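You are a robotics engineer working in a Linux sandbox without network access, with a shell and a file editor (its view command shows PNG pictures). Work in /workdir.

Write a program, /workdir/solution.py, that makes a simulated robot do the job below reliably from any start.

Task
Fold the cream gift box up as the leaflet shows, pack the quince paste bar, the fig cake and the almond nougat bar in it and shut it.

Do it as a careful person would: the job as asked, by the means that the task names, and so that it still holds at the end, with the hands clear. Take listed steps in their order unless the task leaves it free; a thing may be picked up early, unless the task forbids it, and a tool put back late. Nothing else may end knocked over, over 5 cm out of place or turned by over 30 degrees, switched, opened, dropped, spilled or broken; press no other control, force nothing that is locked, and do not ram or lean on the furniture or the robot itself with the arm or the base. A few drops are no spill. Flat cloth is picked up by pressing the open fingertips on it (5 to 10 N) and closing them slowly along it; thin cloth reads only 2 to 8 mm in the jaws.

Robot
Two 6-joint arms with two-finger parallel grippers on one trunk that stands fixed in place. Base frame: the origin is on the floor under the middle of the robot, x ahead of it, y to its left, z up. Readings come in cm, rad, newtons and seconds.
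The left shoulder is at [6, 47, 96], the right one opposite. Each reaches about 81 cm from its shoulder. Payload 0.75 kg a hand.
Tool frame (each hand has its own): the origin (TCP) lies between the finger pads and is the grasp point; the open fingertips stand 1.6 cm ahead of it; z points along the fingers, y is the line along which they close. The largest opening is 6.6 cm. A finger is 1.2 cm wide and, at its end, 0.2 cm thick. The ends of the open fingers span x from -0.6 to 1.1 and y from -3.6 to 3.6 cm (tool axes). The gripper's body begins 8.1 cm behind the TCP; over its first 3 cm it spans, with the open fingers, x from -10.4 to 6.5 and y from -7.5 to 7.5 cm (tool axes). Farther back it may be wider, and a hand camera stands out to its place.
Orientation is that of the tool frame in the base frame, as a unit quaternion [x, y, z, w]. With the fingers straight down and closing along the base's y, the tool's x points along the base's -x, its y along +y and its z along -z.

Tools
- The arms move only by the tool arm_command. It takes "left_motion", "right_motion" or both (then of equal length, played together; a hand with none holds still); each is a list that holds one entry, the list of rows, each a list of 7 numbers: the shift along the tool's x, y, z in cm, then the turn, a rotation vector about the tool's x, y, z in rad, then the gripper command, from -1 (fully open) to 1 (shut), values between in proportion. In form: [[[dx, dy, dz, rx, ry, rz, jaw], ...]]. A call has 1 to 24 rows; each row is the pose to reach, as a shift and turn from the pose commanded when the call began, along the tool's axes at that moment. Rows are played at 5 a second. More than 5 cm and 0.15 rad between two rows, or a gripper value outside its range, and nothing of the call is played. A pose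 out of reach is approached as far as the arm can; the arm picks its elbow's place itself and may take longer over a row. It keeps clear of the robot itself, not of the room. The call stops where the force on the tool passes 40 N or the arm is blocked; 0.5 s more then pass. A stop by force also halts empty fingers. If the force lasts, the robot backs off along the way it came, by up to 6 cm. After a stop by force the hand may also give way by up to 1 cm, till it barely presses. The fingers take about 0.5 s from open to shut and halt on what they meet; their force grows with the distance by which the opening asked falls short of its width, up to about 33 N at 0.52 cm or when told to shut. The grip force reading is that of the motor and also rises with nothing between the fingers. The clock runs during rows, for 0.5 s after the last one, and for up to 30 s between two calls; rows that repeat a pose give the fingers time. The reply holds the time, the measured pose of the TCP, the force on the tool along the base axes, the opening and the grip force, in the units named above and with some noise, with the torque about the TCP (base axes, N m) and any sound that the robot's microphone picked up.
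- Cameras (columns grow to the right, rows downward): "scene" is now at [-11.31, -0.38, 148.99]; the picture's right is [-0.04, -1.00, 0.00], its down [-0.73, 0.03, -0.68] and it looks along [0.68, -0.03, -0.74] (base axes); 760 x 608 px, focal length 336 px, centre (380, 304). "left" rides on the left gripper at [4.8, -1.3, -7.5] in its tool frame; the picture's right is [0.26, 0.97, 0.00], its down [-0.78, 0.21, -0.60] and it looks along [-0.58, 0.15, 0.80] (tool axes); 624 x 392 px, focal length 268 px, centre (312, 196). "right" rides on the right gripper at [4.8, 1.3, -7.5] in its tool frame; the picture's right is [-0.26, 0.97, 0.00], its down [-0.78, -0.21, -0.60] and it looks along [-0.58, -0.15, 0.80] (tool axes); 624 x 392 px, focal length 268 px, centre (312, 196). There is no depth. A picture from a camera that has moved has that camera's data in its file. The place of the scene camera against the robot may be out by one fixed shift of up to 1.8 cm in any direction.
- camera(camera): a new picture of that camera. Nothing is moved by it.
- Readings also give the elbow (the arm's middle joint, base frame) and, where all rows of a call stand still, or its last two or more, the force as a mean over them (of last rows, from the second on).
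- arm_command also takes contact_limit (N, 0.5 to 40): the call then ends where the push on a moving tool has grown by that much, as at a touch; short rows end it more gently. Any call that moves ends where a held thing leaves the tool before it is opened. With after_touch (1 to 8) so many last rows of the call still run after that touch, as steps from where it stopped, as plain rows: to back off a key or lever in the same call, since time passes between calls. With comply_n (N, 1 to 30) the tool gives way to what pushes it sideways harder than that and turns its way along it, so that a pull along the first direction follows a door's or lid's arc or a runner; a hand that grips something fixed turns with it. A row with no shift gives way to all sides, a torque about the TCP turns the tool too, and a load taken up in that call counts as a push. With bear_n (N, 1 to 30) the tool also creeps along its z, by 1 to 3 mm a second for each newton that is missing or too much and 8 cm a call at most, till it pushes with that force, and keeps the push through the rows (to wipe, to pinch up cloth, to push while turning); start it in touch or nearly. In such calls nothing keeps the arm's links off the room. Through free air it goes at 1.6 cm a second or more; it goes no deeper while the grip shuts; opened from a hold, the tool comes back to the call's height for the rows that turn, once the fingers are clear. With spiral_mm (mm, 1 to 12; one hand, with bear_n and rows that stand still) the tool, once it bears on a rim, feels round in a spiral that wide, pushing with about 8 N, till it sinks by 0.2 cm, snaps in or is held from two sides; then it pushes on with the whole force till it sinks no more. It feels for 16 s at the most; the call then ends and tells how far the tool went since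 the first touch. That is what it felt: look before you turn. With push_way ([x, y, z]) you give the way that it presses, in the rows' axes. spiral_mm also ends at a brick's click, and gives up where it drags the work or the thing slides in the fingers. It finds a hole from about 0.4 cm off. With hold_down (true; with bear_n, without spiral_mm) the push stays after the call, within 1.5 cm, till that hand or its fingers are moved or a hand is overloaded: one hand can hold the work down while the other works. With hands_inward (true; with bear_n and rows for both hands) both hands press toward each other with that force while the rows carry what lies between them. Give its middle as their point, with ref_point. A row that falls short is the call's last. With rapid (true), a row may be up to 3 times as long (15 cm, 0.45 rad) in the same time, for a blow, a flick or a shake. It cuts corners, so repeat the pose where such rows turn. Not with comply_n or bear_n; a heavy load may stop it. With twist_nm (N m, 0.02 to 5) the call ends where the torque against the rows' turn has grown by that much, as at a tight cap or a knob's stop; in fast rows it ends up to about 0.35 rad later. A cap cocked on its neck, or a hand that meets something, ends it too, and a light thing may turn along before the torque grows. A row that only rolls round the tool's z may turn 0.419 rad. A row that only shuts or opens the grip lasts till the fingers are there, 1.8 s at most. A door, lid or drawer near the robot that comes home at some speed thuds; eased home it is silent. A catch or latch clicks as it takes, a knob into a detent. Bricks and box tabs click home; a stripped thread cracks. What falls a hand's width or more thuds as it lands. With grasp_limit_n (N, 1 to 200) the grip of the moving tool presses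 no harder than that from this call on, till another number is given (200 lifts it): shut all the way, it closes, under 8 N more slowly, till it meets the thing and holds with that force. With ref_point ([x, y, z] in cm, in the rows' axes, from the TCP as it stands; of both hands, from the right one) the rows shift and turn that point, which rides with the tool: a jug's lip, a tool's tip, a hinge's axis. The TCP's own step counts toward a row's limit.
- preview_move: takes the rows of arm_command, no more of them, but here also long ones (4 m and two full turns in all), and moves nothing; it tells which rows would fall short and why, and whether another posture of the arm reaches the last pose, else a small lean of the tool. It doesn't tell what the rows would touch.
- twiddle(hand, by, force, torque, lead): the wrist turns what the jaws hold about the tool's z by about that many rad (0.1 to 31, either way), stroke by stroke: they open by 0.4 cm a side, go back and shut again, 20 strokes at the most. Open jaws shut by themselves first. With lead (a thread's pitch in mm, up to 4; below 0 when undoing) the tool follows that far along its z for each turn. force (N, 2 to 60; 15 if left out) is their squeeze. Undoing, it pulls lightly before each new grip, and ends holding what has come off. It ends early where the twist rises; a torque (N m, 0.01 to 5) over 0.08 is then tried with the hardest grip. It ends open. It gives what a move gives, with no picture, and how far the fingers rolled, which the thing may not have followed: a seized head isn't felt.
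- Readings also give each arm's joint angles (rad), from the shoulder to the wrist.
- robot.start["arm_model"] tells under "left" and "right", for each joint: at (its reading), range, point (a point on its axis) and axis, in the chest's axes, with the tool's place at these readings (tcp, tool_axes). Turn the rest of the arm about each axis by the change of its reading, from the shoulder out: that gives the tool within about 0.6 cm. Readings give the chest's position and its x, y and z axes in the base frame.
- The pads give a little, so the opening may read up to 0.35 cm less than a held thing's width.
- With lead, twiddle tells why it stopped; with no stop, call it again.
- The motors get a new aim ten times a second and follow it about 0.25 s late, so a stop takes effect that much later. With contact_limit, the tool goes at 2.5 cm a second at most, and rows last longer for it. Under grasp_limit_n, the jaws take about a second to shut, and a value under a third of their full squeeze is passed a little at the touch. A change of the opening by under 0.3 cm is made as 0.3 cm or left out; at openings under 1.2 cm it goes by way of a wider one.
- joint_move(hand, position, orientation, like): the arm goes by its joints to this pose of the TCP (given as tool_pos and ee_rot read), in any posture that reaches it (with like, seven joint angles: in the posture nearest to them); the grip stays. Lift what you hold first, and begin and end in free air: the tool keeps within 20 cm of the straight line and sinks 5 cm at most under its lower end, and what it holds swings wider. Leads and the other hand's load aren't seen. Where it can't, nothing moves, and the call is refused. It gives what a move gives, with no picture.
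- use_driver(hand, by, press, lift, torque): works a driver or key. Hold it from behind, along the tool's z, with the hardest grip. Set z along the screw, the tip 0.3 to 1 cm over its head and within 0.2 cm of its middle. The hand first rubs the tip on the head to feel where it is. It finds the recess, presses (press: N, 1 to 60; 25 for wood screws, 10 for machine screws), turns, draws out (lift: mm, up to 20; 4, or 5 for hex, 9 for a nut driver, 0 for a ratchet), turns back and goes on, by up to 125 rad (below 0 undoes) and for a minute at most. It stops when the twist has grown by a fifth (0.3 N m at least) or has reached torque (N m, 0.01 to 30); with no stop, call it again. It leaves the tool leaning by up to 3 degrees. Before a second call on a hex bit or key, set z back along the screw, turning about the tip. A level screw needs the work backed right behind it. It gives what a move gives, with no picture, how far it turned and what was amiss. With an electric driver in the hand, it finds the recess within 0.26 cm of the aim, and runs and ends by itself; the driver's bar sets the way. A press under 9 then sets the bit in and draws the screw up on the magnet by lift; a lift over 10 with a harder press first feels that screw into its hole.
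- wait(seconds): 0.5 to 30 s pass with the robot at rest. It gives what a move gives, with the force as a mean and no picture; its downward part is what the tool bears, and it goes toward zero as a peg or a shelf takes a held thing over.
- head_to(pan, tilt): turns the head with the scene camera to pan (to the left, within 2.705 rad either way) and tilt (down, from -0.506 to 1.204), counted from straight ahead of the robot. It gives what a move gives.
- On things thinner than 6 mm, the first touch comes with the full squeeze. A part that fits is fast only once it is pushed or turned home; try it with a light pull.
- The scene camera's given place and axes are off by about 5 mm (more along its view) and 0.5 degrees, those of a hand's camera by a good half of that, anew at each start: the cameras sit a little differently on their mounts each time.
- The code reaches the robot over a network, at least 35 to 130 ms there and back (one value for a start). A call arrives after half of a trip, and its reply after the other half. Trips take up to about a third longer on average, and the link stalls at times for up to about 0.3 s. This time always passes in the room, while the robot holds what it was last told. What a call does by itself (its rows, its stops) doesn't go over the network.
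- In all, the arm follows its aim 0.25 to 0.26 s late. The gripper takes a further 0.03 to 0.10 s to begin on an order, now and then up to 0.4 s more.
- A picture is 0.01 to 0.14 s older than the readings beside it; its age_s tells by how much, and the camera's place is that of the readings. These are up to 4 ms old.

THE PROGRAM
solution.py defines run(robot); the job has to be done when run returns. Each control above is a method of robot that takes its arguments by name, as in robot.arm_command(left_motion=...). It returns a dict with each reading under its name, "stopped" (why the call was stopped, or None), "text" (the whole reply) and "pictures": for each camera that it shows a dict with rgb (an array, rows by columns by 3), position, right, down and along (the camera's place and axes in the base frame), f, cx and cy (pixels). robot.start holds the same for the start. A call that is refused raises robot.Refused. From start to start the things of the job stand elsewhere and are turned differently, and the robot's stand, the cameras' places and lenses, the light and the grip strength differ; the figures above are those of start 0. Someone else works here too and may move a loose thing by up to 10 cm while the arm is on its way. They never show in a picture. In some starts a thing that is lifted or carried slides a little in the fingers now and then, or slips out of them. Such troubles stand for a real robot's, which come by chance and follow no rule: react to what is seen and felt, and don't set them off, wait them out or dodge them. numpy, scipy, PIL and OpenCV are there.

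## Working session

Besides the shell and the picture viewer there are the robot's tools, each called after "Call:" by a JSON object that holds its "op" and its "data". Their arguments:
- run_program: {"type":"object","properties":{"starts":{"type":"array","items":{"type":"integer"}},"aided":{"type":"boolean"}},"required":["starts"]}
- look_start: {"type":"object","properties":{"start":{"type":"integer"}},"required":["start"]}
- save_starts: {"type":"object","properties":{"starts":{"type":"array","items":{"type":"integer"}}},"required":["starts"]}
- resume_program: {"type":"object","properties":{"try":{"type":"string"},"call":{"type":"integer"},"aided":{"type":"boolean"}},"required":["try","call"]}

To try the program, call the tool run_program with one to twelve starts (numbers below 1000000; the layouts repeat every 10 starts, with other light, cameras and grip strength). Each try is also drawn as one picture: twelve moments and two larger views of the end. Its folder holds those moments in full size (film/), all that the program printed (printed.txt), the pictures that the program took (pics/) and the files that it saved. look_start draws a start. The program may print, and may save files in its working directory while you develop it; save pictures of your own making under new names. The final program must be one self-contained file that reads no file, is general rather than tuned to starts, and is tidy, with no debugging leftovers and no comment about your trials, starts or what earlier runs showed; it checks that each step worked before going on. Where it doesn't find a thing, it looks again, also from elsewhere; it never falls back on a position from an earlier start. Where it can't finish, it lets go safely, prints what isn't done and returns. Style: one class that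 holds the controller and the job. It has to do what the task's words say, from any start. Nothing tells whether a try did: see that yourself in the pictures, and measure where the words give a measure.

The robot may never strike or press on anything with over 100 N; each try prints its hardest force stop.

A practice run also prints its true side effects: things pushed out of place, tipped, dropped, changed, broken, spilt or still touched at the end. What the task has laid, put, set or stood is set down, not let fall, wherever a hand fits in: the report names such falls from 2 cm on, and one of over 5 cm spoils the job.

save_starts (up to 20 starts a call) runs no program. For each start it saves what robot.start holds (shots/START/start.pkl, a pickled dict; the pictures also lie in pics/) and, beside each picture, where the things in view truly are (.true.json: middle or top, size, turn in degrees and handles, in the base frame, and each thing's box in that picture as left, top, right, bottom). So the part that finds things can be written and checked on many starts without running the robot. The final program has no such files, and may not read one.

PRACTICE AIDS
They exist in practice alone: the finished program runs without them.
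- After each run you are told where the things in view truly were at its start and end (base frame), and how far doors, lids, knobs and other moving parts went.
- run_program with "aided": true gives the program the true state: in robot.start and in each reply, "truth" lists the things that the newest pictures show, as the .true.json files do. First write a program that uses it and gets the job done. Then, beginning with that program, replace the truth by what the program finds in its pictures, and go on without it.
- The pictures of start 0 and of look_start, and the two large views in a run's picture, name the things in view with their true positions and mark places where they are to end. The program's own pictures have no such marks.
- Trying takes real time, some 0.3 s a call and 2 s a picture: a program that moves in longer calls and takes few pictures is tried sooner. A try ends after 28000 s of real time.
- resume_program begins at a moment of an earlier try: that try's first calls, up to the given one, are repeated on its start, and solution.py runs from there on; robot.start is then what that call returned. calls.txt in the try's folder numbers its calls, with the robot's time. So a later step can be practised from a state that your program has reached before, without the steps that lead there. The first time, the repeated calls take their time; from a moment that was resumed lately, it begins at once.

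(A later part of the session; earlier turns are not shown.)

```bash
cd /workdir && cp -r src /tmp/src_091 && cat src/a_head.py
```

```text
"""Folds a roll-end gift box from its flat blank, packs three sweets in it and shuts it.

Lengths are in cm, angles in degrees (joint angles in rad), forces in N. The box frame has its
origin on the table under the middle of the box's floor, u to the right, v to the lid, z up.
"""
import itertools
from contextlib import suppress
from functools import partial

import cv2
import numpy as np
from scipy.ndimage import gaussian_filter, map_coordinates
from scipy.optimize import least_squares
from scipy.spatial.transform import Rotation

HANDS = {"left": -1, "right": 1}
OTHER = {"left": "right", "right": "left"}
UP = np.array([0.0, 0.0, 1.0])


def unit(v):
    return np.asarray(v, float) / np.linalg.norm(v)


def wrap(angle, period=360.0):
    return (angle + period / 2) % period - period / 2


def cosd(angle):
    return np.cos(np.radians(angle))


def sind(angle):
    return np.sin(np.radians(angle))


def rx(angle):
    c, s = cosd(angle), sind(angle)
    return np.array([[1, 0, 0], [0, c, -s], [0, s, c]])


def ry(angle):
    c, s = cosd(angle), sind(angle)
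    return np.array([[c, 0, s], [0, 1, 0], [-s, 0, c]])


def rz(angle):
    c, s = cosd(angle), sind(angle)
    return np.array([[c, -s, 0], [s, c, 0], [0, 0, 1]])


def from_rotvec(v):
    return cv2.Rodrigues(np.array(v, float))[0]


def to_rotvec(matrix):
    return Rotation.from_matrix(matrix).as_rotvec()


# ---------------------------------------------------------------------------------------- arms

SHOULDER = np.array([6.0, -47.0, 96.0])
MIRROR = np.diag([1.0, -1.0, 1.0])
FINGERS_DOWN = np.diag([-1.0, 1.0, -1.0])
FLANGE = np.array([[0.0, 0, 1], [0, 1, 0], [-1, 0, 0]])
TIP = np.array([0.36, 0.0, 1.6])  # midway between the fingertips, in the tool frame
OPEN = 6.6
HAND_CORNERS = np.array([(x, y, z) for x, reach, z in ((-10.4, 2.3, -9.5), (-2.8, 7.5, -8.1), (2.5, 7.5, -8.1), (6.5, 2.4, -7.2))
                         for y in (-reach, reach)])
JOINT_LAG = np.array([0.002, 0.0135, 0.007, 0.003, 0.003, 0.003])  # friction over stiffness
JOINT_SAG = np.array([0.0, 0.013, -0.006, 0.0, 0.005, 0.0])
JOINT_STIFFNESS = np.array([85.0, 280.0, 270.0, 45.0, 100.0, 15.0])  # N m / rad


def lean(azimuth, elevation, roll=0.0):
    """Tool axes with the wrist in this direction from the fingertips; at roll 0 the jaws are level."""
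    return rz(azimuth + 180) @ ry(elevation - 90) @ FINGERS_DOWN @ rz(roll)


def forward(hand, q):
    """Fingertip point and tool axes at these joint angles."""
    a = np.degrees(q)
    upper = rz(a[0]) @ ry(a[1])
    fore = upper @ ry(a[2] - 90)
    axes = fore @ rx(a[3]) @ ry(a[4]) @ rx(a[5]) @ FLANGE
    tip = SHOULDER + upper @ [6, 0, 30] + fore @ [30, 0, 0] + axes @ (TIP + [0, 0, 20])
    return (MIRROR @ tip, MIRROR @ axes @ MIRROR) if hand == "left" else (tip, axes)


def inverse(hand, tip, axes):
    """Joint angles for this fingertip point and these tool axes; a RuntimeError if the arm cannot take them."""
    if hand == "left":
        tip, axes = MIRROR @ tip, MIRROR @ axes @ MIRROR
    wrist = tip - axes @ (TIP + [0, 0, 20]) - SHOULDER
    upper, fore, crook = np.hypot(6, 30), 30.0, np.arctan2(6, 30)
    if np.linalg.norm(wrist) > 59.9:
        raise RuntimeError(f"the {hand} arm is too short")
    bend = np.arccos((wrist @ wrist - upper ** 2 - fore ** 2) / (2 * upper * fore))
    waist = np.arctan2(wrist[1], wrist[0])
    shoulder = (np.arctan2(np.hypot(*wrist[:2]), wrist[2]) - crook
                - np.arctan2(fore * np.sin(bend), upper + fore * np.cos(bend)))
    local = (rz(np.degrees(waist)) @ ry(np.degrees(shoulder + bend + crook) - 90)).T @ axes
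    pitch = np.arccos(np.clip(local[0, 2], -1, 1))
    twist = np.arctan2(local[1, 2], -local[2, 2])
    jaws = (rx(np.degrees(twist)) @ ry(np.degrees(pitch))).T @ local[:, 1]
    roll = np.arctan2(jaws[2], jaws[1])
    if shoulder > 1.17 or not 0.1 < pitch < 2.12 or max(abs(twist), abs(roll)) > 2.95:
        raise RuntimeError(f"a joint of the {hand} arm is at its limit")
    return np.array([waist, shoulder, bend + crook, twist, pitch, roll])


def command_row(start, end, jaw):
    """The row of an arm command that leads from one (tip, axes) to another."""
    shift = start[1].T @ (end[0] - end[1] @ TIP - start[0]) + TIP
    return np.r_[shift, to_rotvec(start[1].T @ end[1]), np.clip(1 - 2 * jaw / OPEN, -1, 1)].tolist()


def within_row(hand, start, end):
    """The joint angles as far from start toward end as one row may go."""
    row = command_row(forward(hand, start), forward(hand, end), 0.0)
    return start + (end - start) / max(1.0, np.linalg.norm(row[:3]) / 4.8, np.linalg.norm(row[3:6]) / 0.143)


def levers(hand, q):
    """For each joint, how the fingertip point moves per radian."""
    tip = forward(hand, q)[0]
    return np.array([forward(hand, q + 1e-5 * e)[0] - tip for e in np.eye(6)]) / 1e-5


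# ----------------------------------------------------------------------------------------- box

CARD = 0.3
HALF_DEPTH = 5.75
LID_HINGE = np.array([0.0, 5.8, 5.43])
FRONT = np.array([0.0, -1.0, 0.0])


def both_halves(points):
    return points + [(-u, v) for u, v in points[::-1]]


def make_panels():
    """Each panel's parent, a point on its crease, the way outward from it, and its flat outline."""
    panels = {
        "floor": (None, (0, 0), (1, 0), both_halves([(10.33, -5.75), (10.33, 5.75)])),
        "front": ("floor", (0, -5.75), (0, -1), both_halves([(9.98, -11.05), (9.98, -5.75)])),
        "back": ("floor", (0, 5.75), (0, 1), both_halves([(9.98, 5.75), (9.98, 11.03)])),
        "lid": ("back", (0, 11.03), (0, 1), both_halves([(9.2, 11.03), (9.2, 22.2)])),
        "tuck": ("lid", (0, 22.2), (0, 1), both_halves([(8.85, 22.2), (8.85, 25.2), (8.3, 26.4), (7.0, 26.95)])),
    }
    ear = [(9.98, 5.95), (15.0, 5.95), (15.5, 6.2), (15.5, 9.3), (12.8, 10.7), (9.98, 10.95)]
    for hand, side in HANDS.items():
        for name, parent, outline in (
                ("front ear", "front", [(u, -v) for u, v in ear]),
                ("back ear", "back", ear),
                ("outer", "floor", [(10.33, -5.75), (15.64, -5.75), (15.64, 5.75), (10.33, 5.75)]),
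                ("top", f"{hand} outer", [(15.64, -5.6), (16.3, -5.6), (16.3, 5.6), (15.64, 5.6)]),
                ("inner", f"{hand} top", [(16.3, -5.45), (21.6, -5.3), (21.6, 5.3), (16.3, 5.45)]),
                ("wing", "lid", [(9.2, 11.1), (11.2, 12.2), (13.0, 14.6), (13.8, 17.2), (13.8, 20.3), (9.2, 21.6)])):
            panels[f"{hand} {name}"] = (parent, (side * outline[0][0], 0), (side, 0),
                                        [(side * u, v) for u, v in outline])
    return {name: (parent, np.array([*point, CARD / 2]), np.array([*way, 0.0]),
                   np.array([(u, v, CARD / 2) for u, v in outline]))
            for name, (parent, point, way, outline) in panels.items()}


PANELS = make_panels()


def panel_frames(folds):
    """For each panel, the turn and shift that take its flat points to where these folds put them."""
    frames = {None: (np.eye(3), np.zeros(3))}
    for name, (parent, point, way, _) in PANELS.items():
        turn, shift = frames[parent]
        fold = from_rotvec(np.array([way[1], -way[0], 0]) * np.radians(folds.get(name, 0.0)))
        frames[name] = (turn @ fold, shift + turn @ (point - fold @ point))
    return frames


def rim_samples(outline, spacing=0.4):
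    """Points along a convex outline, with the edge's direction and its outward normal at each."""
    rows = []
    for a, b in zip(outline, np.roll(outline, -1, 0)):
        count = int(np.linalg.norm(b - a) / spacing)
        normal = np.cross(unit(b - a), UP)
        normal *= np.sign(normal @ (a - outline.mean(0)))
        rows += [(a + (b - a) * (k + 0.5) / count, unit(b - a), normal) for k in range(count)]
    return np.array(rows)


RIMS = {name: rim_samples(panel[3]) for name, panel in PANELS.items()}
RIM_OWNER = np.concatenate([np.full(len(rim), k) for k, rim in enumerate(RIMS.values())])
RIM = np.concatenate(list(RIMS.values()))


def folded(folds, points, owners):
    """Flat points of the blank, each on the panel with that number, after folding."""
    frames = panel_frames(folds)
    turns = np.array([frames[name][0] for name in PANELS])
    shifts = np.array([frames[name][1] for name in PANELS])
    return np.einsum("nij,nj->ni", turns[owners], points) + shifts[owners]


# ------------------------------------------------------------------------------------ pictures

# outlines of the two fingertips as the right hand's camera sees them, in the tool frame
FINGER_OUTLINES = np.array([[(0.6, 4.15, 1.62), (0.88, 3.3, 1.62), (-0.16, 3.3, 1.62), (-1.21, 3.68, 1.62)],
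                            [(0.6, -4.37, 1.62), (0.88, -3.3, 1.62), (-0.16, -3.3, 1.62), (-1.3, -4.04, 1.62)]])


def project(view, pose, points):
    """Pixels of these points for a camera at this pose (position, axes); nan behind the camera."""
    d = (points - pose[0]) @ pose[1]
    depth = np.where(d[..., 2:] > 1.0, d[..., 2:], np.nan)
    return view["centre"] + view["f"] * d[..., :2] / depth


def on_plane(view, pose, pixels, height):
    """The points at this height that these pixels show; far away for pixels above the horizon."""
    rays = (pixels - view["centre"]) / view["f"] @ pose[1][:, :2].T + pose[1][:, 2]
    return pose[0] + rays * (height - pose[0][2]) / np.minimum(rays[..., 2:], -1e-3)


def sample(image, pixels):
    pixels = np.nan_to_num(pixels, nan=-9.0)
    return map_coordinates(image, [pixels[..., 1], pixels[..., 0]], order=1, cval=0.0)


def silhouette(view, pose, folds):
    """Mask of the pixels that the card covers."""
    mask = np.zeros(view["blue"].shape, np.uint8)
    frames = panel_frames(folds)
    for name, panel in PANELS.items():
        turn, shift = frames[name]
        corners = np.concatenate([panel[3] + CARD / 2 * UP, panel[3] - CARD / 2 * UP]) @ turn.T + shift
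        pixels = project(view, pose, corners)
        if np.isfinite(pixels).all():
            cv2.fillConvexPoly(mask, cv2.convexHull(np.int32(pixels * 16)), 1, shift=4)
    return mask


def match_rim(view, pose, folds, reach):
    """Finds the card's edge against the table within reach pixels of where it is expected.

    Returns the flat points that were found, their panels, their pixels and the edge's normals.
    """
    def seen(points):
        return project(view, pose, folded(folds, points, RIM_OWNER))

    middle = seen(RIM[:, 0])
    normal = (seen(RIM[:, 0] + 0.05 * RIM[:, 1]) - middle)[:, ::-1] * [1, -1]
    normal /= np.linalg.norm(normal, axis=1, keepdims=True) + 1e-9
    normal *= np.sign(((seen(RIM[:, 0] + 0.05 * RIM[:, 2]) - middle) * normal).sum(1))[:, None]
    face = np.sign(((seen(RIM[:, 0] + 0.05 * UP) - middle) * normal).sum(1))
    points = RIM[:, 0] + np.nan_to_num(face)[:, None] * CARD / 2 * UP
    pixels = seen(points)
    covered = silhouette(view, pose, folds).astype(np.float32)
    keep = np.isfinite(pixels + normal).all(1)
    keep &= (sample(covered, pixels + 2 * normal) < 0.3) & (sample(covered, pixels + 4 * normal) < 0.3)
    points, owners, pixels, normal = points[keep], RIM_OWNER[keep], pixels[keep], normal[keep]

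    steps = np.arange(-reach - 3, reach + 3.1, 0.5)
    line = pixels[:, None] + normal[:, None] * steps[:, None]
    blue, card, wood = (sample(view[key], line) for key in ("blue", "card", "wood"))
    drop = (blue[:, 4:-8] - blue[:, 8:-4]) * (card[:, :-12] > 0.5) * (wood[:, 12:] > 0.5)
    best = np.argmax(drop * np.exp(-0.5 * (steps[6:-6] / reach) ** 2), 1).clip(1, drop.shape[1] - 2)
    before, peak, after = (drop[np.arange(len(best)), best + k] for k in (-1, 0, 1))
    offset = steps[6:-6][best] + 0.5 * np.clip(0.5 * (before - after) / np.minimum(before - 2 * peak + after, -1e-3), -1, 1)
    good = peak > 14
    return points[good], owners[good], (pixels + normal * offset[:, None])[good], normal[good]


def edge_support(view, slopes, pose, folds, names):
    """How much of the rim of these panels, and of those that hang on them, lies on edges in the picture."""
    family = set(names)
    for child, panel in PANELS.items():
        family |= {child} if panel[0] in family else set()
    own = np.isin(RIM_OWNER, [k for k, panel in enumerate(PANELS) if panel in family])
    first, second = (project(view, pose, folded(folds, RIM[own, 0] + k * RIM[own, 1], RIM_OWNER[own])) for k in (0, 0.4))
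    along = np.nan_to_num(second - first)
    length = np.linalg.norm(along, axis=1)
    normal = along[:, ::-1] * [1, -1] / (length[:, None] + 1e-9)
    reach = 2 if view["camera"] in HANDS else 1
    right, down = (sample(slope, first[:, None] + normal[:, None] * np.arange(-reach, reach + 1)[:, None])
                   for slope in slopes)
    across = abs(right * normal[:, :1] + down * normal[:, 1:]) - 0.5 * abs(right * normal[:, 1:] - down * normal[:, :1])
    return (across.max(1) / 0.04).clip(0, 1) @ np.minimum(length, 1)


def align(views, state, spread, reaches):
    """Fits the parameters x so that the card's outline lies on its edges in all the views.

    state(x) gives the cameras' poses in the box frame and the folds; spread is how far each
    parameter may well be from zero. Returns x, its covariance and the number of edge points that fit.
    """
    x = np.zeros(len(spread))
    prior = np.diag(1 / np.square(spread))
    information, fitting = prior, 0
    for reach in reaches:
        poses, folds = state(x)
        matches = [match_rim(view, pose, folds, reach) for view, pose in zip(views, poses)]

        def errors(y):
            poses, folds = state(y)
            return np.nan_to_num(np.concatenate([
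                ((project(view, pose, folded(folds, points, owners)) - pixels) * normal).sum(1)
                for view, pose, (points, owners, pixels, normal) in zip(views, poses, matches)]))

        error = errors(x)
        slopes = np.column_stack([(errors(x + 1e-3 * s * e) - error) / (1e-3 * s)
                                  for s, e in zip(spread, np.eye(len(x)))])
        for _ in range(5):
            weight = 0.2 / ((0.2 * reach) ** 2 + error ** 2)
            information = slopes.T @ (slopes * weight[:, None]) + prior
            step = -np.linalg.solve(information, slopes.T @ (weight * error) + prior @ x)
            x, error = x + step, error + slopes @ step
        fitting = int((abs(error) < 1.0).sum())
    return x, np.linalg.inv(information), fitting


def find_finger(view, pixels):
    """How far a fingertip's outline lies in the picture from these pixels."""
    points, normals = [], []
    for a, b in zip(pixels, pixels[1:]):
        normal = unit((b - a)[::-1] * [1, -1])
        normals += [normal * np.sign(normal @ (a - pixels.mean(0)))] * 12
        points += list(a + (b - a) * np.linspace(0.1, 0.9, 12)[:, None])
    points, normals = np.array(points), np.array(normals)
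    shift = np.zeros(2)
    for span, step in ((24, 1.0), (1.2, 0.15)):
        grid = shift + np.array(list(itertools.product(np.arange(-span, span + 0.01, step), repeat=2)))
        inside, outside = (sample(view["red"], grid[:, None] + points + k * normals) for k in (-1, 1))
        dark = sample(view["red"], grid[:, None] + points - 4 * normals) < 70
        shift = grid[np.argmax((np.sqrt((outside - inside).clip(0)) * dark).sum(1))]
    return shift


# ------------------------------------------------------------------------------------- packets

WRAPPERS = {"quince paste bar": (0.585, 0.304, 0.111), "fig cake": (0.385, 0.23, 0.385),
            "almond nougat bar": (0.308, 0.452, 0.24)}  # shares of red, green and blue
PACKET = np.array([7.8, 4.2, 2.1])


def grasp_height(axes):
    """How far over the table the fingertips' middle has to be, so that the lower one keeps off it."""
    return 0.8 + 0.6 * abs(axes[2, 1])


def colours(view, pose, points):
    """The shares of red, green and blue that the view shows at these points, and their brightness."""
    pixels = project(view, pose, points)
    rgb = np.stack([sample(view[key], pixels) for key in ("red", "green", "blue")], -1)
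    light = rgb.sum(-1)
    return rgb / (light[..., None] + 1), light


def has_hue(name, shares, light):
    """Which of these colours may be the packet's wrapper, in glare or in shade."""
    tint, wanted = shares - 1 / 3, np.array(WRAPPERS[name]) - 1 / 3
    along = tint @ unit(wanted)
    return (light > 60) & (along > 0.3 * np.linalg.norm(wanted)) & (along > 0.78 * np.linalg.norm(tint, axis=-1))


def match_packet(view, pose, name, middle, span, cell, yaws, far):
    """Looks for a packet's top, a white label in a frame of its wrapper's colour, within span of this point.

    The leaflet, which begins at x = far, is left out. Returns how well it fits, and its x, y and yaw.
    """
    half, reach = int(6 / cell), int((span + 6) / cell)
    x, y = np.mgrid[-reach:reach + 1, -reach:reach + 1] * cell
    shares, light = colours(view, pose, middle + np.dstack([x, y, 0 * x]))
    wrapper, white = (np.clip(1.6 - np.linalg.norm(shares - colour, axis=2) / 0.06, 0, 1) for colour in (WRAPPERS[name], 1 / 3))
    layers = np.float32(np.dstack([wrapper, white * np.clip(light / 200 - 0.7, 0, 1), has_hue(name, shares, light)]))
    layers[middle[0] + x > np.where(abs(middle[1] + y) < 32, far, 72)] = 0
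    x, y = np.mgrid[-half:half + 1, -half:half + 1] * cell
    best = (0.0, None)
    for yaw in yaws:
        along, across = abs(x * cosd(yaw) + y * sind(yaw)), abs(y * cosd(yaw) - x * sind(yaw))
        top, label = (np.clip(np.minimum(part * PACKET[0] - along, part * PACKET[1] - across) / cell + 0.5, 0, 1)
                      for part in (0.5, 0.35))
        round_it = np.maximum(along - PACKET[0] / 2, across - PACKET[1] / 2) > 1.4
        frame, label, round_it = (mask / mask.sum() for mask in (top - label, label, round_it))
        shape = np.float32(np.dstack([frame + 0.2 * label - round_it, 0.8 * label - 0.6 * frame - 0.2 * round_it,
                                      0.5 * frame - 0.2 * round_it]))
        _, score, _, (column, row) = cv2.minMaxLoc(cv2.matchTemplate(layers, shape, cv2.TM_CCORR))
        if score > best[0]:
            best = (score, np.array([*(middle[:2] + (np.array([row, column]) + half - reach) * cell), yaw]))
    return best
```

```bash
cd /workdir && cat src/b_core.py
```

```text
def to_table(view, pose, height, key, cell=0.5):
    """A layer of the view as a map of the plane at this height: rows along x, columns along y."""
    x, y = np.meshgrid(np.arange(*MAP_X, cell), np.arange(*MAP_Y, cell), indexing="ij")
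    return sample(view[key], project(view, pose, np.stack([x, y, np.full_like(x, height)], -1)))


MAP_X, MAP_Y = (-10.0, 95.0), (-70.0, 70.0)
PRESS_POINTS = [np.array([side * u, v, CARD]) for side in (-1, 1) for u, v in (
    (19, 0), (13, 0), (12.7, -8.3), (12.7, 8.3), (11.3, 18), (6, 24.5), (7, -8.4), (7, 13), (7, 0))]
BLANK_MIDDLE = np.array([0.0, 6.0, 0.0])
HOLD_FORCE = 17.0
FOLD_RANGES = {"front": (0.0, 79), "back": (0.0, 91), "ear": (-36.0, 91)}  # where a crease may rest with the sides open
SLOTS = (-5.4, 0.0, 5.4)  # u of the packets in the box
ASIDE = np.array([22.0, -3.0, 15.0])  # where a hand is clear of the box, in the box frame


class BoxPacker:
    """Drives both arms and does the job. A step that goes wrong raises a RuntimeError and is tried again."""

    def __init__(self, robot):
        self.robot = robot
        self.reading = robot.start
        self.offset = {hand: np.zeros(6) for hand in HANDS}  # true joint angles less the readings
        self.mount_error = {camera: np.zeros(6) for camera in (*HANDS, "scene")}
        self.white = {}
        self.goal, self.aim, self.way, self.push, self.jaw = {}, {}, {}, {}, {}
        for hand in HANDS:
            self.resync(hand)
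            self.jaw[hand] = self.width(hand)
        self.sightings, self.fingertips, self.stations = [], [], []
        self.origin, self.yaw, self.folds = np.zeros(3), 0.0, {}
        self.table, self.far = None, None  # the table's outline, and the x where the things at its back begin
        self.clicks, self.latched, self.ready = 0, set(), False

    # ------------------------------------------------------------------------------------ motion

    def joints(self, hand):
        return np.array(self.reading[f"{hand}_joint angles"])[[0, 1, 3, 4, 5, 6]]

    def width(self, hand):
        return self.reading[f"{hand}_gripper_width"]

    def where(self, hand):
        return forward(hand, self.joints(hand) + self.offset[hand])

    def resync(self, hand):
        """Takes the arm's measured posture as its commanded one, as the robot does after a stop."""
        self.goal[hand] = self.joints(hand) + self.offset[hand]
        self.aim[hand] = self.joints(hand) - JOINT_SAG
        self.way[hand], self.push[hand] = np.zeros(6), np.zeros(3)

    def rows(self, hand, waypoints, step):
        """Straight lines through the waypoints (tip, axes, jaw, push), cut into rows; None keeps a value."""
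        last = [*forward(hand, self.goal[hand]), self.jaw[hand], self.push[hand]]
        rows = []
        for waypoint in waypoints:
            tip, axes, jaw, push = [old if new is None else np.asarray(new, float)
                                    for old, new in itertools.zip_longest(last, waypoint)]
            turn = to_rotvec(last[1].T @ axes)
            count = int(np.ceil(max(1, np.linalg.norm(tip - last[0]) / step - 1e-6, np.linalg.norm(turn) / 0.11,
                                    np.linalg.norm(push - last[3]) / 5)))
            for part in np.arange(1, count + 1) / count:
                q = inverse(hand, last[0] + part * (tip - last[0]), last[1] @ from_rotvec(part * turn))
                rows.append((q, last[2] + part * (jaw - last[2]), last[3] + part * (push - last[3])))
            last = [tip, axes, jaw, push]
        return rows

    def joint_rows(self, hand, tip, axes, jaw):
        """Rows for a straight flight in which the wrist's joints turn evenly, so that it cannot flip."""
        start, end = self.goal[hand], inverse(hand, tip, axes)
        first = last = forward(hand, start)
        rows, q = [], start
        for part in np.linspace(0, 1, 300)[1:-1]:
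            q = q + (end - start) / 299
            q[:3] += np.linalg.solve(levers(hand, q)[:3].T, first[0] + part * (tip - first[0]) - forward(hand, q)[0])
            pose = forward(hand, q)
            if np.linalg.norm(pose[0] - last[0]) > 3.0 or np.linalg.norm(to_rotvec(last[1].T @ pose[1])) > 0.1:
                rows.append((q, jaw, np.zeros(3)))
                last = pose
        return rows + [(end, jaw, np.zeros(3))]

    def play(self, paths, hold=0, settle=False, **options):
        """Plays rows on one arm or both, leading each joint by its friction; False after a stop."""
        length = max(map(len, paths.values())) + hold
        for first in range(0, length, 24):
            motions = {}
            for hand, path in paths.items():
                start, motion = forward(hand, self.aim[hand]), []
                for k in range(first, min(first + 24, length)):
                    q, jaw, push = path[min(k, len(path) - 1)]
                    self.way[hand] = np.clip(self.way[hand] + (q - self.goal[hand]) / 0.002, -1, 1)
                    self.aim[hand] = within_row(hand, self.aim[hand], q - self.offset[hand] - JOINT_SAG + JOINT_LAG * self.way[hand]
                                                + levers(hand, q) @ push / 100 / JOINT_STIFFNESS)
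                    self.goal[hand], self.jaw[hand], self.push[hand] = q, float(jaw), push
                    motion.append(command_row(start, forward(hand, self.aim[hand]), jaw))
                motions[f"{hand}_motion"] = [motion]
            try:
                self.reading = self.robot.arm_command(**motions, **options)
            except self.robot.Refused as refusal:
                raise RuntimeError(f"a move was refused: {refusal}") from refusal
            self.clicks += self.reading["text"].partition("heard:")[2].count("click")
            if self.reading["stopped"] or "out of reach" in self.reading["text"]:
                holding = {hand: [(self.goal[hand], self.jaw[hand], self.push[hand])] * 2
                           for hand in HANDS if hand not in paths and self.push[hand].any() and self.reading["stopped"]}
                for hand in HANDS if self.reading["stopped"] else paths:
                    self.resync(hand)
                if holding:
                    self.play(holding)
                return False
        if settle:
            for hand in paths:
                error = self.joints(hand) + self.offset[hand] - self.goal[hand]
                self.aim[hand] = self.aim[hand] + 0.7 * error * (abs(self.way[hand]) > 0.99)
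        return True

    def can_follow(self, hand, postures):
        """Asks the robot whether the arm can pass through these joint angles without meeting the robot itself."""
        postures = [*np.linspace(self.goal[hand], postures[0], 7)[1:-1], *postures]
        motion = [command_row(forward(hand, self.aim[hand]), forward(hand, q - self.offset[hand] - JOINT_SAG), OPEN)
                  for q in postures]
        try:
            return "fall short" not in self.robot.preview_move(**{f"{hand}_motion": [motion]})["text"]
        except self.robot.Refused:
            return False

    def move(self, hand, *waypoints, step=3.0, **options):
        return self.play({hand: self.rows(hand, waypoints, step)}, **options)

    def touch(self, hand, *waypoints, **options):
        """A move that has to reach its end."""
        if not self.move(hand, *waypoints, **options):
            raise RuntimeError(f"the {hand} hand was stopped")

    def move_both(self, waypoints, step=3.0, **options):
        """Moves the hands together, so that they pass each of their waypoints at the same time."""
        return self.play({hand: self.rows(hand, points, step) for hand, points in waypoints.items()}, **options)

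    def fly(self, targets):
        """Takes hands through free air to (tip, axes, jaw)."""
        paths = {}
        for hand, target in targets.items():
            try:
                paths[hand] = self.rows(hand, [target], 3.5)
                if abs(np.diff([self.goal[hand]] + [row[0] for row in paths[hand]], axis=0)).max() > 0.3:
                    raise RuntimeError("the wrist would flip")
            except RuntimeError:
                paths[hand] = self.joint_rows(hand, *target[:3])
        if not self.play(paths, hold=1, settle=True):
            raise RuntimeError("an arm was stopped on its way")

    def at(self, point):
        return self.origin + rz(self.yaw) @ point

    def in_box(self, hand):
        """Where the hand's fingertips are, in the box frame."""
        return rz(-self.yaw) @ (self.where(hand)[0] - self.origin)

    def pose(self, hand, point, axes, jaw=0.0, finger=(0, 0, 0), push=(0, 0, 0)):
        """A waypoint from values in the box frame, given as for the right hand and mirrored for the left.

        The point is midway between the fingertips, or on the one that lies more in the direction finger.
        """
        flip = rz(self.yaw) @ np.diag([HANDS[hand], 1.0, 1.0])
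        tip = point - axes[:, 1] * np.sign(axes[:, 1] @ finger) * jaw / 2
        return self.origin + flip @ tip, flip @ axes @ np.diag([1.0, HANDS[hand], 1.0]), jaw, flip @ push

    def room_pose(self, hand, point, azimuth, elevation, roll=0.0):
        """The same from values in the base frame, with the height counted from the table."""
        flip = MIRROR if hand == "left" else np.eye(3)
        return flip @ point + self.origin[2] * UP, flip @ lean(azimuth, elevation, roll) @ flip

    def park(self):
        self.fly({hand: (*self.room_pose(hand, (27, -41, 99 - self.origin[2]), -160, 85), OPEN) for hand in HANDS})

    # ------------------------------------------------------------------------------------ seeing

    def take(self, camera):
        """A new picture, white-balanced and split into the layers that the searches use."""
        picture = self.robot.camera(camera=camera)["pictures"][camera]
        rgb = gaussian_filter(picture["rgb"].astype(np.float32), (0.7, 0.7, 0))
        bright = (rgb[..., 0] > 150) & (rgb[..., 2] > 0.64 * rgb[..., 0])
        if camera not in self.white and bright.sum() > 3000:
            self.white[camera] = np.median(rgb[bright], 0)
        red, green, blue = np.moveaxis(rgb * 205 / self.white.get(camera, np.array([210, 200, 180])), -1, 0)
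        axes = Rotation.from_matrix(np.column_stack([picture[key] for key in ("right", "down", "along")])).as_matrix()
        view = {"camera": camera, "f": picture["f"], "centre": np.array([picture["cx"], picture["cy"]]) - 0.5,
                "mount": (np.array(picture["position"]), axes), "q": None,
                "red": red, "green": green, "blue": blue,
                "card": np.float32((blue > 0.66 * red) & (red > 78) & (green > 0.8 * red)),
                "wood": np.float32((blue < 0.6 * red) & (red > 40) & (green < 0.88 * red))}
        if camera in HANDS:
            view["q"] = self.joints(camera)
            tip, tool = forward(camera, view["q"])
            view["mount"] = (tool.T @ (view["mount"][0] - tip) + TIP, tool.T @ axes)
        return view

    @staticmethod
    def mounted(view, error):
        return view["mount"][0] + error[:3], view["mount"][1] @ from_rotvec(error[3:])

    def camera_pose(self, view, offset=None, mount_error=None):
        """Where the camera truly was, in the base frame."""
        camera = view["camera"]
        position, axes = self.mounted(view, (mount_error or self.mount_error)[camera])
        if camera not in HANDS:
            return position, axes
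        tip, tool = forward(camera, view["q"] + (offset or self.offset)[camera])
        return tip + tool @ (position - TIP), tool @ axes

    @staticmethod
    def in_box_frame(pose, origin, yaw):
        return rz(-yaw) @ (pose[0] - origin), rz(-yaw) @ pose[1]

    def search_blank(self, view):
        """Looks for the flat blank's shape all over the table, and for the table's height by its size."""
        pose, best = self.camera_pose(view), (0.0, None, None)
        heights = [self.origin[2]] if self.stations else np.arange(66.0, 84.0, 2.0)
        shapes = {}
        for yaw in range(-180, 180, 4):
            shape = np.zeros((65, 65), np.uint8)
            for panel in PANELS.values():
                cv2.fillConvexPoly(shape, np.int32(((panel[3] @ rz(yaw).T)[:, 1::-1] + 32) * 16), 1, shift=4)
            ring = cv2.dilate(shape, np.ones((7, 7), np.uint8)) - shape
            shapes[yaw] = np.float32(shape / shape.sum() - ring / ring.sum())
        for height in heights:
            signs = np.float32(to_table(view, pose, height, "card", 1.0) - to_table(view, pose, height, "wood", 1.0))
            for yaw, shape in shapes.items():
                _, score, _, (column, row) = cv2.minMaxLoc(cv2.matchTemplate(signs, shape, cv2.TM_CCORR))
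                if score > best[0]:
                    best = (score, np.array([MAP_X[0] + row + 32, MAP_Y[0] + column + 32, height]), yaw)
        if best[0] < 0.85:
            return False
        _, self.origin, self.yaw = best
        return self.track([view], reaches=(6, 4, 3, 2), slack=2.0) > 60

    def track(self, views, free=(), reaches=(12, 8, 5, 3, 2), slack=1.0):
        """Refines the box's place and the folds named in free; returns how many edge points agree."""
        cameras = [self.camera_pose(view) for view in views]

        def unpack(x):
            return (self.origin + [x[0], x[1], 0], self.yaw + x[2],
                    {**self.folds, **{name: self.folds.get(name, 0.0) + d for name, d in zip(free, x[3:])}})

        def state(x):
            origin, yaw, folds = unpack(x)
            return [self.in_box_frame(camera, origin, yaw) for camera in cameras], folds

        x, _, fitting = align(views, state, np.r_[slack, slack, 3 * slack, [6.0] * len(free)], reaches)
        self.origin, self.yaw, self.folds = unpack(x)
        return fitting

    def sight(self, view):
        """Notes where the camera stood against the flat blank, and where it saw the fingertips."""
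        position, axes = self.in_box_frame(self.camera_pose(view), self.origin, self.yaw)
        own = view["camera"] in HANDS

        def state(x):
            return [(position + x[:3], from_rotvec(x[3:]) @ axes)], {}

        spread = [1.0] * 3 + [0.06] * 3 if own else [3.0] * 3 + [0.04] * 3
        x, covariance, fitting = align([view], state, np.array(spread),
                                       (35, 25, 15, 8, 5, 3, 2) if own else (6, 4, 3, 2))
        note = {key: view[key] for key in ("camera", "q", "mount", "f", "centre")}
        if fitting > 45:
            noise = np.diag(np.square([0.05] * 3 + [0.002] * 3)) if own else 0.0
            self.sightings.append({**note, "pose": state(x)[0][0], "station": len(self.stations) - 1,
                                   "weight": np.linalg.inv(np.linalg.cholesky(covariance + noise))})
        if own and self.width(view["camera"]) > OPEN - 0.1:
            for outline in FINGER_OUTLINES * [1, HANDS[view["camera"]], 1]:
                pixels = project(view, view["mount"], outline)
                self.fingertips.append({**note, "point": outline[1:3].mean(0), "pixel": find_finger(view, pixels)
                                        + project(view, view["mount"], outline[1:3].mean(0))})

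    def calibrate(self):
        """Fits joint offsets, camera mounts, table height and the blank's places to all the sightings."""
        spread = np.r_[[0.04] * 12, ([0.25] * 3 + [0.005] * 3) * 2, [1.2] * 3 + [0.009] * 3]

        def unpack(x):
            return (dict(zip(HANDS, x[:12].reshape(2, 6))), dict(zip(self.mount_error, x[12:30].reshape(3, 6))),
                    x[30], x[31:].reshape(-1, 3))

        def errors(x):
            offset, mount_error, height, stations = unpack(x)
            rows = [x[:30] / spread]
            for note in self.sightings:
                bx, by, yaw = stations[note["station"]]
                position, axes = self.in_box_frame(self.camera_pose(note, offset, mount_error), [bx, by, height], yaw)
                rows.append(note["weight"] @ np.r_[position - note["pose"][0], to_rotvec(axes @ note["pose"][1].T)])
            for note in self.fingertips:
                mount = self.mounted(note, mount_error[note["camera"]])
                rows.append((project(note, mount, note["point"]) - note["pixel"]) / 1.5)
            return np.concatenate(rows)

        start = np.r_[np.ravel(list(self.offset.values())), np.ravel(list(self.mount_error.values())),
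                      self.origin[2], np.ravel(self.stations)]
        fit = least_squares(errors, start, loss="soft_l1", f_scale=2.0, x_scale="jac", max_nfev=30)
        offset, self.mount_error, height, stations = unpack(fit.x)
        for hand in HANDS:
            self.goal[hand] = self.goal[hand] + offset[hand] - self.offset[hand]
        self.offset, self.stations = offset, list(stations)
        self.origin, self.yaw = np.array([*stations[-1][:2], height]), stations[-1][2]
        return fit

    def find_blank(self):
        """Finds the flat blank in the scene camera, moving the arms out of the way if need be."""
        for attempt in range(3):
            view = self.take("scene")
            if self.search_blank(view):
                return view
            self.fly({hand: (*self.room_pose(hand, (26, -44, 99 + 3 * attempt - self.origin[2]), -170, 85), OPEN) for hand in HANDS})
        raise RuntimeError("the flat box is not to be seen")

    def survey(self, poses):
        """Takes pictures of the blank from these poses of both hands and calibrates the robot with them."""
        for _ in range(3):
            view = self.find_blank()
            origin, yaw, count = self.origin, self.yaw, len(self.sightings)
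            self.stations.append(np.array([*origin[:2], yaw]))
            self.sight(view)
            for pose in poses:
                self.fly({hand: (*self.room_pose(hand, *pose), OPEN) for hand in HANDS})
                for hand in HANDS:
                    self.sight(self.take(hand))
            self.park()
            self.find_blank()
            if np.linalg.norm(self.origin - origin) < 0.3 and abs(wrap(self.yaw - yaw)) < 1.0:
                return self.calibrate()
            del self.sightings[count:], self.stations[-1]
        raise RuntimeError("the box does not lie still")

    def map_table(self, view):
        """Notes the part of the table that is seen to be there, and where the things at its back begin."""
        pose = self.camera_pose(view)
        wood = np.uint8((to_table(view, pose, self.origin[2], "wood", 1.0) > 0.5) & (abs(np.arange(*MAP_Y)) < 48))
        _, labels, stats, _ = cv2.connectedComponentsWithStats(cv2.morphologyEx(wood, cv2.MORPH_OPEN, np.ones((3, 3))))
        areas = stats[1:, cv2.CC_STAT_AREA]
        rows, columns = np.nonzero(np.isin(labels, 1 + np.flatnonzero(areas > 0.25 * areas.max())))
        self.table = cv2.convexHull(np.float32(np.c_[rows + MAP_X[0], columns + MAP_Y[0]]))
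        blank = silhouette(view, self.in_box_frame(pose, self.origin, self.yaw), self.folds)
        view["other"] = view["card"] * (1 - cv2.dilate(blank, np.ones((7, 7), np.uint8)))
        x = np.arange(*MAP_X, 0.5)
        middle = abs(np.arange(*MAP_Y, 0.5)) < 25
        blocked = (to_table(view, pose, self.origin[2], "other")[:, middle] > 0.5).sum(1) > 16
        self.far = x[np.argmax((blocked & (x > 50)) | (x > 80))]

    # ------------------------------------------------------------------------- moving the blank

    def work_place(self):
        """Origin and yaw for the box, lid away from the robot; the flat blank lies a little askew, to leave room for the hand."""
        x = max(37.0, self.table[..., 0].min() + 8.5)
        if self.folds.get("back", 0) > 30:
            return np.array([x + 0.5, 0.0, self.origin[2]]), -90.0
        if self.folds.get("front", 0) > 22:
            return np.array([min(self.far - 28.0, x - 0.5), -1.0, self.origin[2]]), -90.0
        return np.array([min(self.far - 28.8, x - 0.5), 2.0, self.origin[2]]), -76.0

    def blank_path(self, middle, turn, count):
        """The blank's origin and yaw while its middle goes straight to this place and it turns so far."""
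        start = self.at(BLANK_MIDDLE)
        return [(start + part * (middle - start) - rz(self.yaw + part * turn) @ BLANK_MIDDLE, self.yaw + part * turn)
                for part in np.linspace(0, 1, count)]

    def plan_drag(self, middle, turn):
        """The two points, as far apart as can be, by which the hands can take the blank along that path."""
        path = self.blank_path(middle, turn, 4)
        farthest = [(origin + RIM[::4, 0] @ rz(yaw).T)[:, 0].max() for origin, yaw in path]
        if max(farthest) > max(self.far - 1.0, farthest[0] + 0.1):
            return None
        tracks = {hand: [] for hand in HANDS}
        for hand, point in itertools.product(HANDS, PRESS_POINTS):
            track = np.array([origin + rz(yaw) @ point for origin, yaw in path])
            try:
                for tip in track:
                    inverse(hand, tip, self.drag_axes(hand))
            except RuntimeError:
                continue
            if all(tip[0] > 28 and cv2.pointPolygonTest(self.table, tuple(map(float, tip[:2])), True) > 1 for tip in track):
                tracks[hand].append((point, track))
        pairs = [(np.linalg.norm(a - b), {"left": a, "right": b})
                 for (a, left), (b, right) in itertools.product(tracks["left"], tracks["right"])
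                 if (left - right)[:, 1].min() > 9]
        apart, points = max(pairs, key=lambda pair: pair[0], default=(0, None))
        return points if apart > 22 or abs(turn) < 15 else None

    def drag_axes(self, hand):
        return self.room_pose(hand, (0, 0, 0), -112, 58)[1]

    def drag(self, points, middle, turn):
        """Presses two fingertips on the blank and slides it over the table."""
        path = self.blank_path(middle, turn, 9)
        tracks = {hand: np.array([origin + rz(yaw) @ point for origin, yaw in path]) + 0.3 * UP
                  for hand, point in points.items()}
        self.fly({hand: (track[0] + 7 * UP, self.drag_axes(hand), 0.0) for hand, track in tracks.items()})
        self.move_both({hand: [(track[0] + 1.5 * UP,)] for hand, track in tracks.items()}, step=1.5, settle=True)
        self.move_both({hand: [(track[0],), (None, None, None, -10 * UP)] for hand, track in tracks.items()}, step=0.5)
        pace = max(np.linalg.norm(np.diff(track, axis=0), axis=1).max() for track in tracks.values())
        paths = {}
        for hand, track in tracks.items():
            fine = np.array([np.interp(np.linspace(0, 8, int(8 * pace) + 4), range(9), c) for c in track.T]).T
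            paths[hand] = [(b, None, None, 5 * (b - a) / (np.linalg.norm(b - a) + 0.05) - 10 * UP)
                           for a, b in zip(fine, fine[1:])]
        self.play({hand: [(inverse(hand, tip, self.drag_axes(hand)), 0.0, push) for tip, _, _, push in path]
                   for hand, path in paths.items()}, hold=1)
        self.move_both({hand: [(self.where(hand)[0], None, None, np.zeros(3)), (self.where(hand)[0] + 7 * UP,)]
                        for hand in HANDS}, step=2.0)
        self.origin, self.yaw = path[-1]

    def place_blank(self):
        """Slides and turns the flat blank to where both arms can work on it, with its lid away from the robot."""
        for _ in range(12):
            self.map_table(self.find_blank())
            origin, yaw = self.work_place()
            goal, needed = origin + rz(yaw) @ BLANK_MIDDLE, wrap(yaw - self.yaw)
            pivot = np.array([min(self.far - 26.5, 43.0), 0.0, self.origin[2]])
            if abs(needed) < 4 and np.linalg.norm(self.origin - origin) < 1.5:
                return
            for limit in (60, 48, 36, 24, 12, 0):
                turn = np.clip(needed, -limit, limit)
                middle = goal if turn == needed else pivot
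                points = self.plan_drag(middle, turn)
                if points:
                    self.drag(points, middle, turn)
                    self.park()
                    break
        raise RuntimeError("the flat box could not be brought into place")

    def prepare(self):
        self.robot.head_to(pan=0.0, tilt=0.95)
        self.park()
        self.survey([((36, -14, 20), -130, 85, 0), ((42, -15, 16), -100, 62, 35), ((33, -13, 17), -130, 60, 80)])
        self.map_table(self.find_blank())
        self.mark("surveyed")
        self.clear_room(list(WRAPPERS))
        self.mark("cleared")
        self.place_blank()
        self.survey([((38, -17, 9), -90, 35, 90), ((48, -14, 11), -90, 45, 90), ((36, -11, 11), -110, 65, 0),
                     ((38, -12, 13), -150, 55, 60)])
        self.ready = True
```

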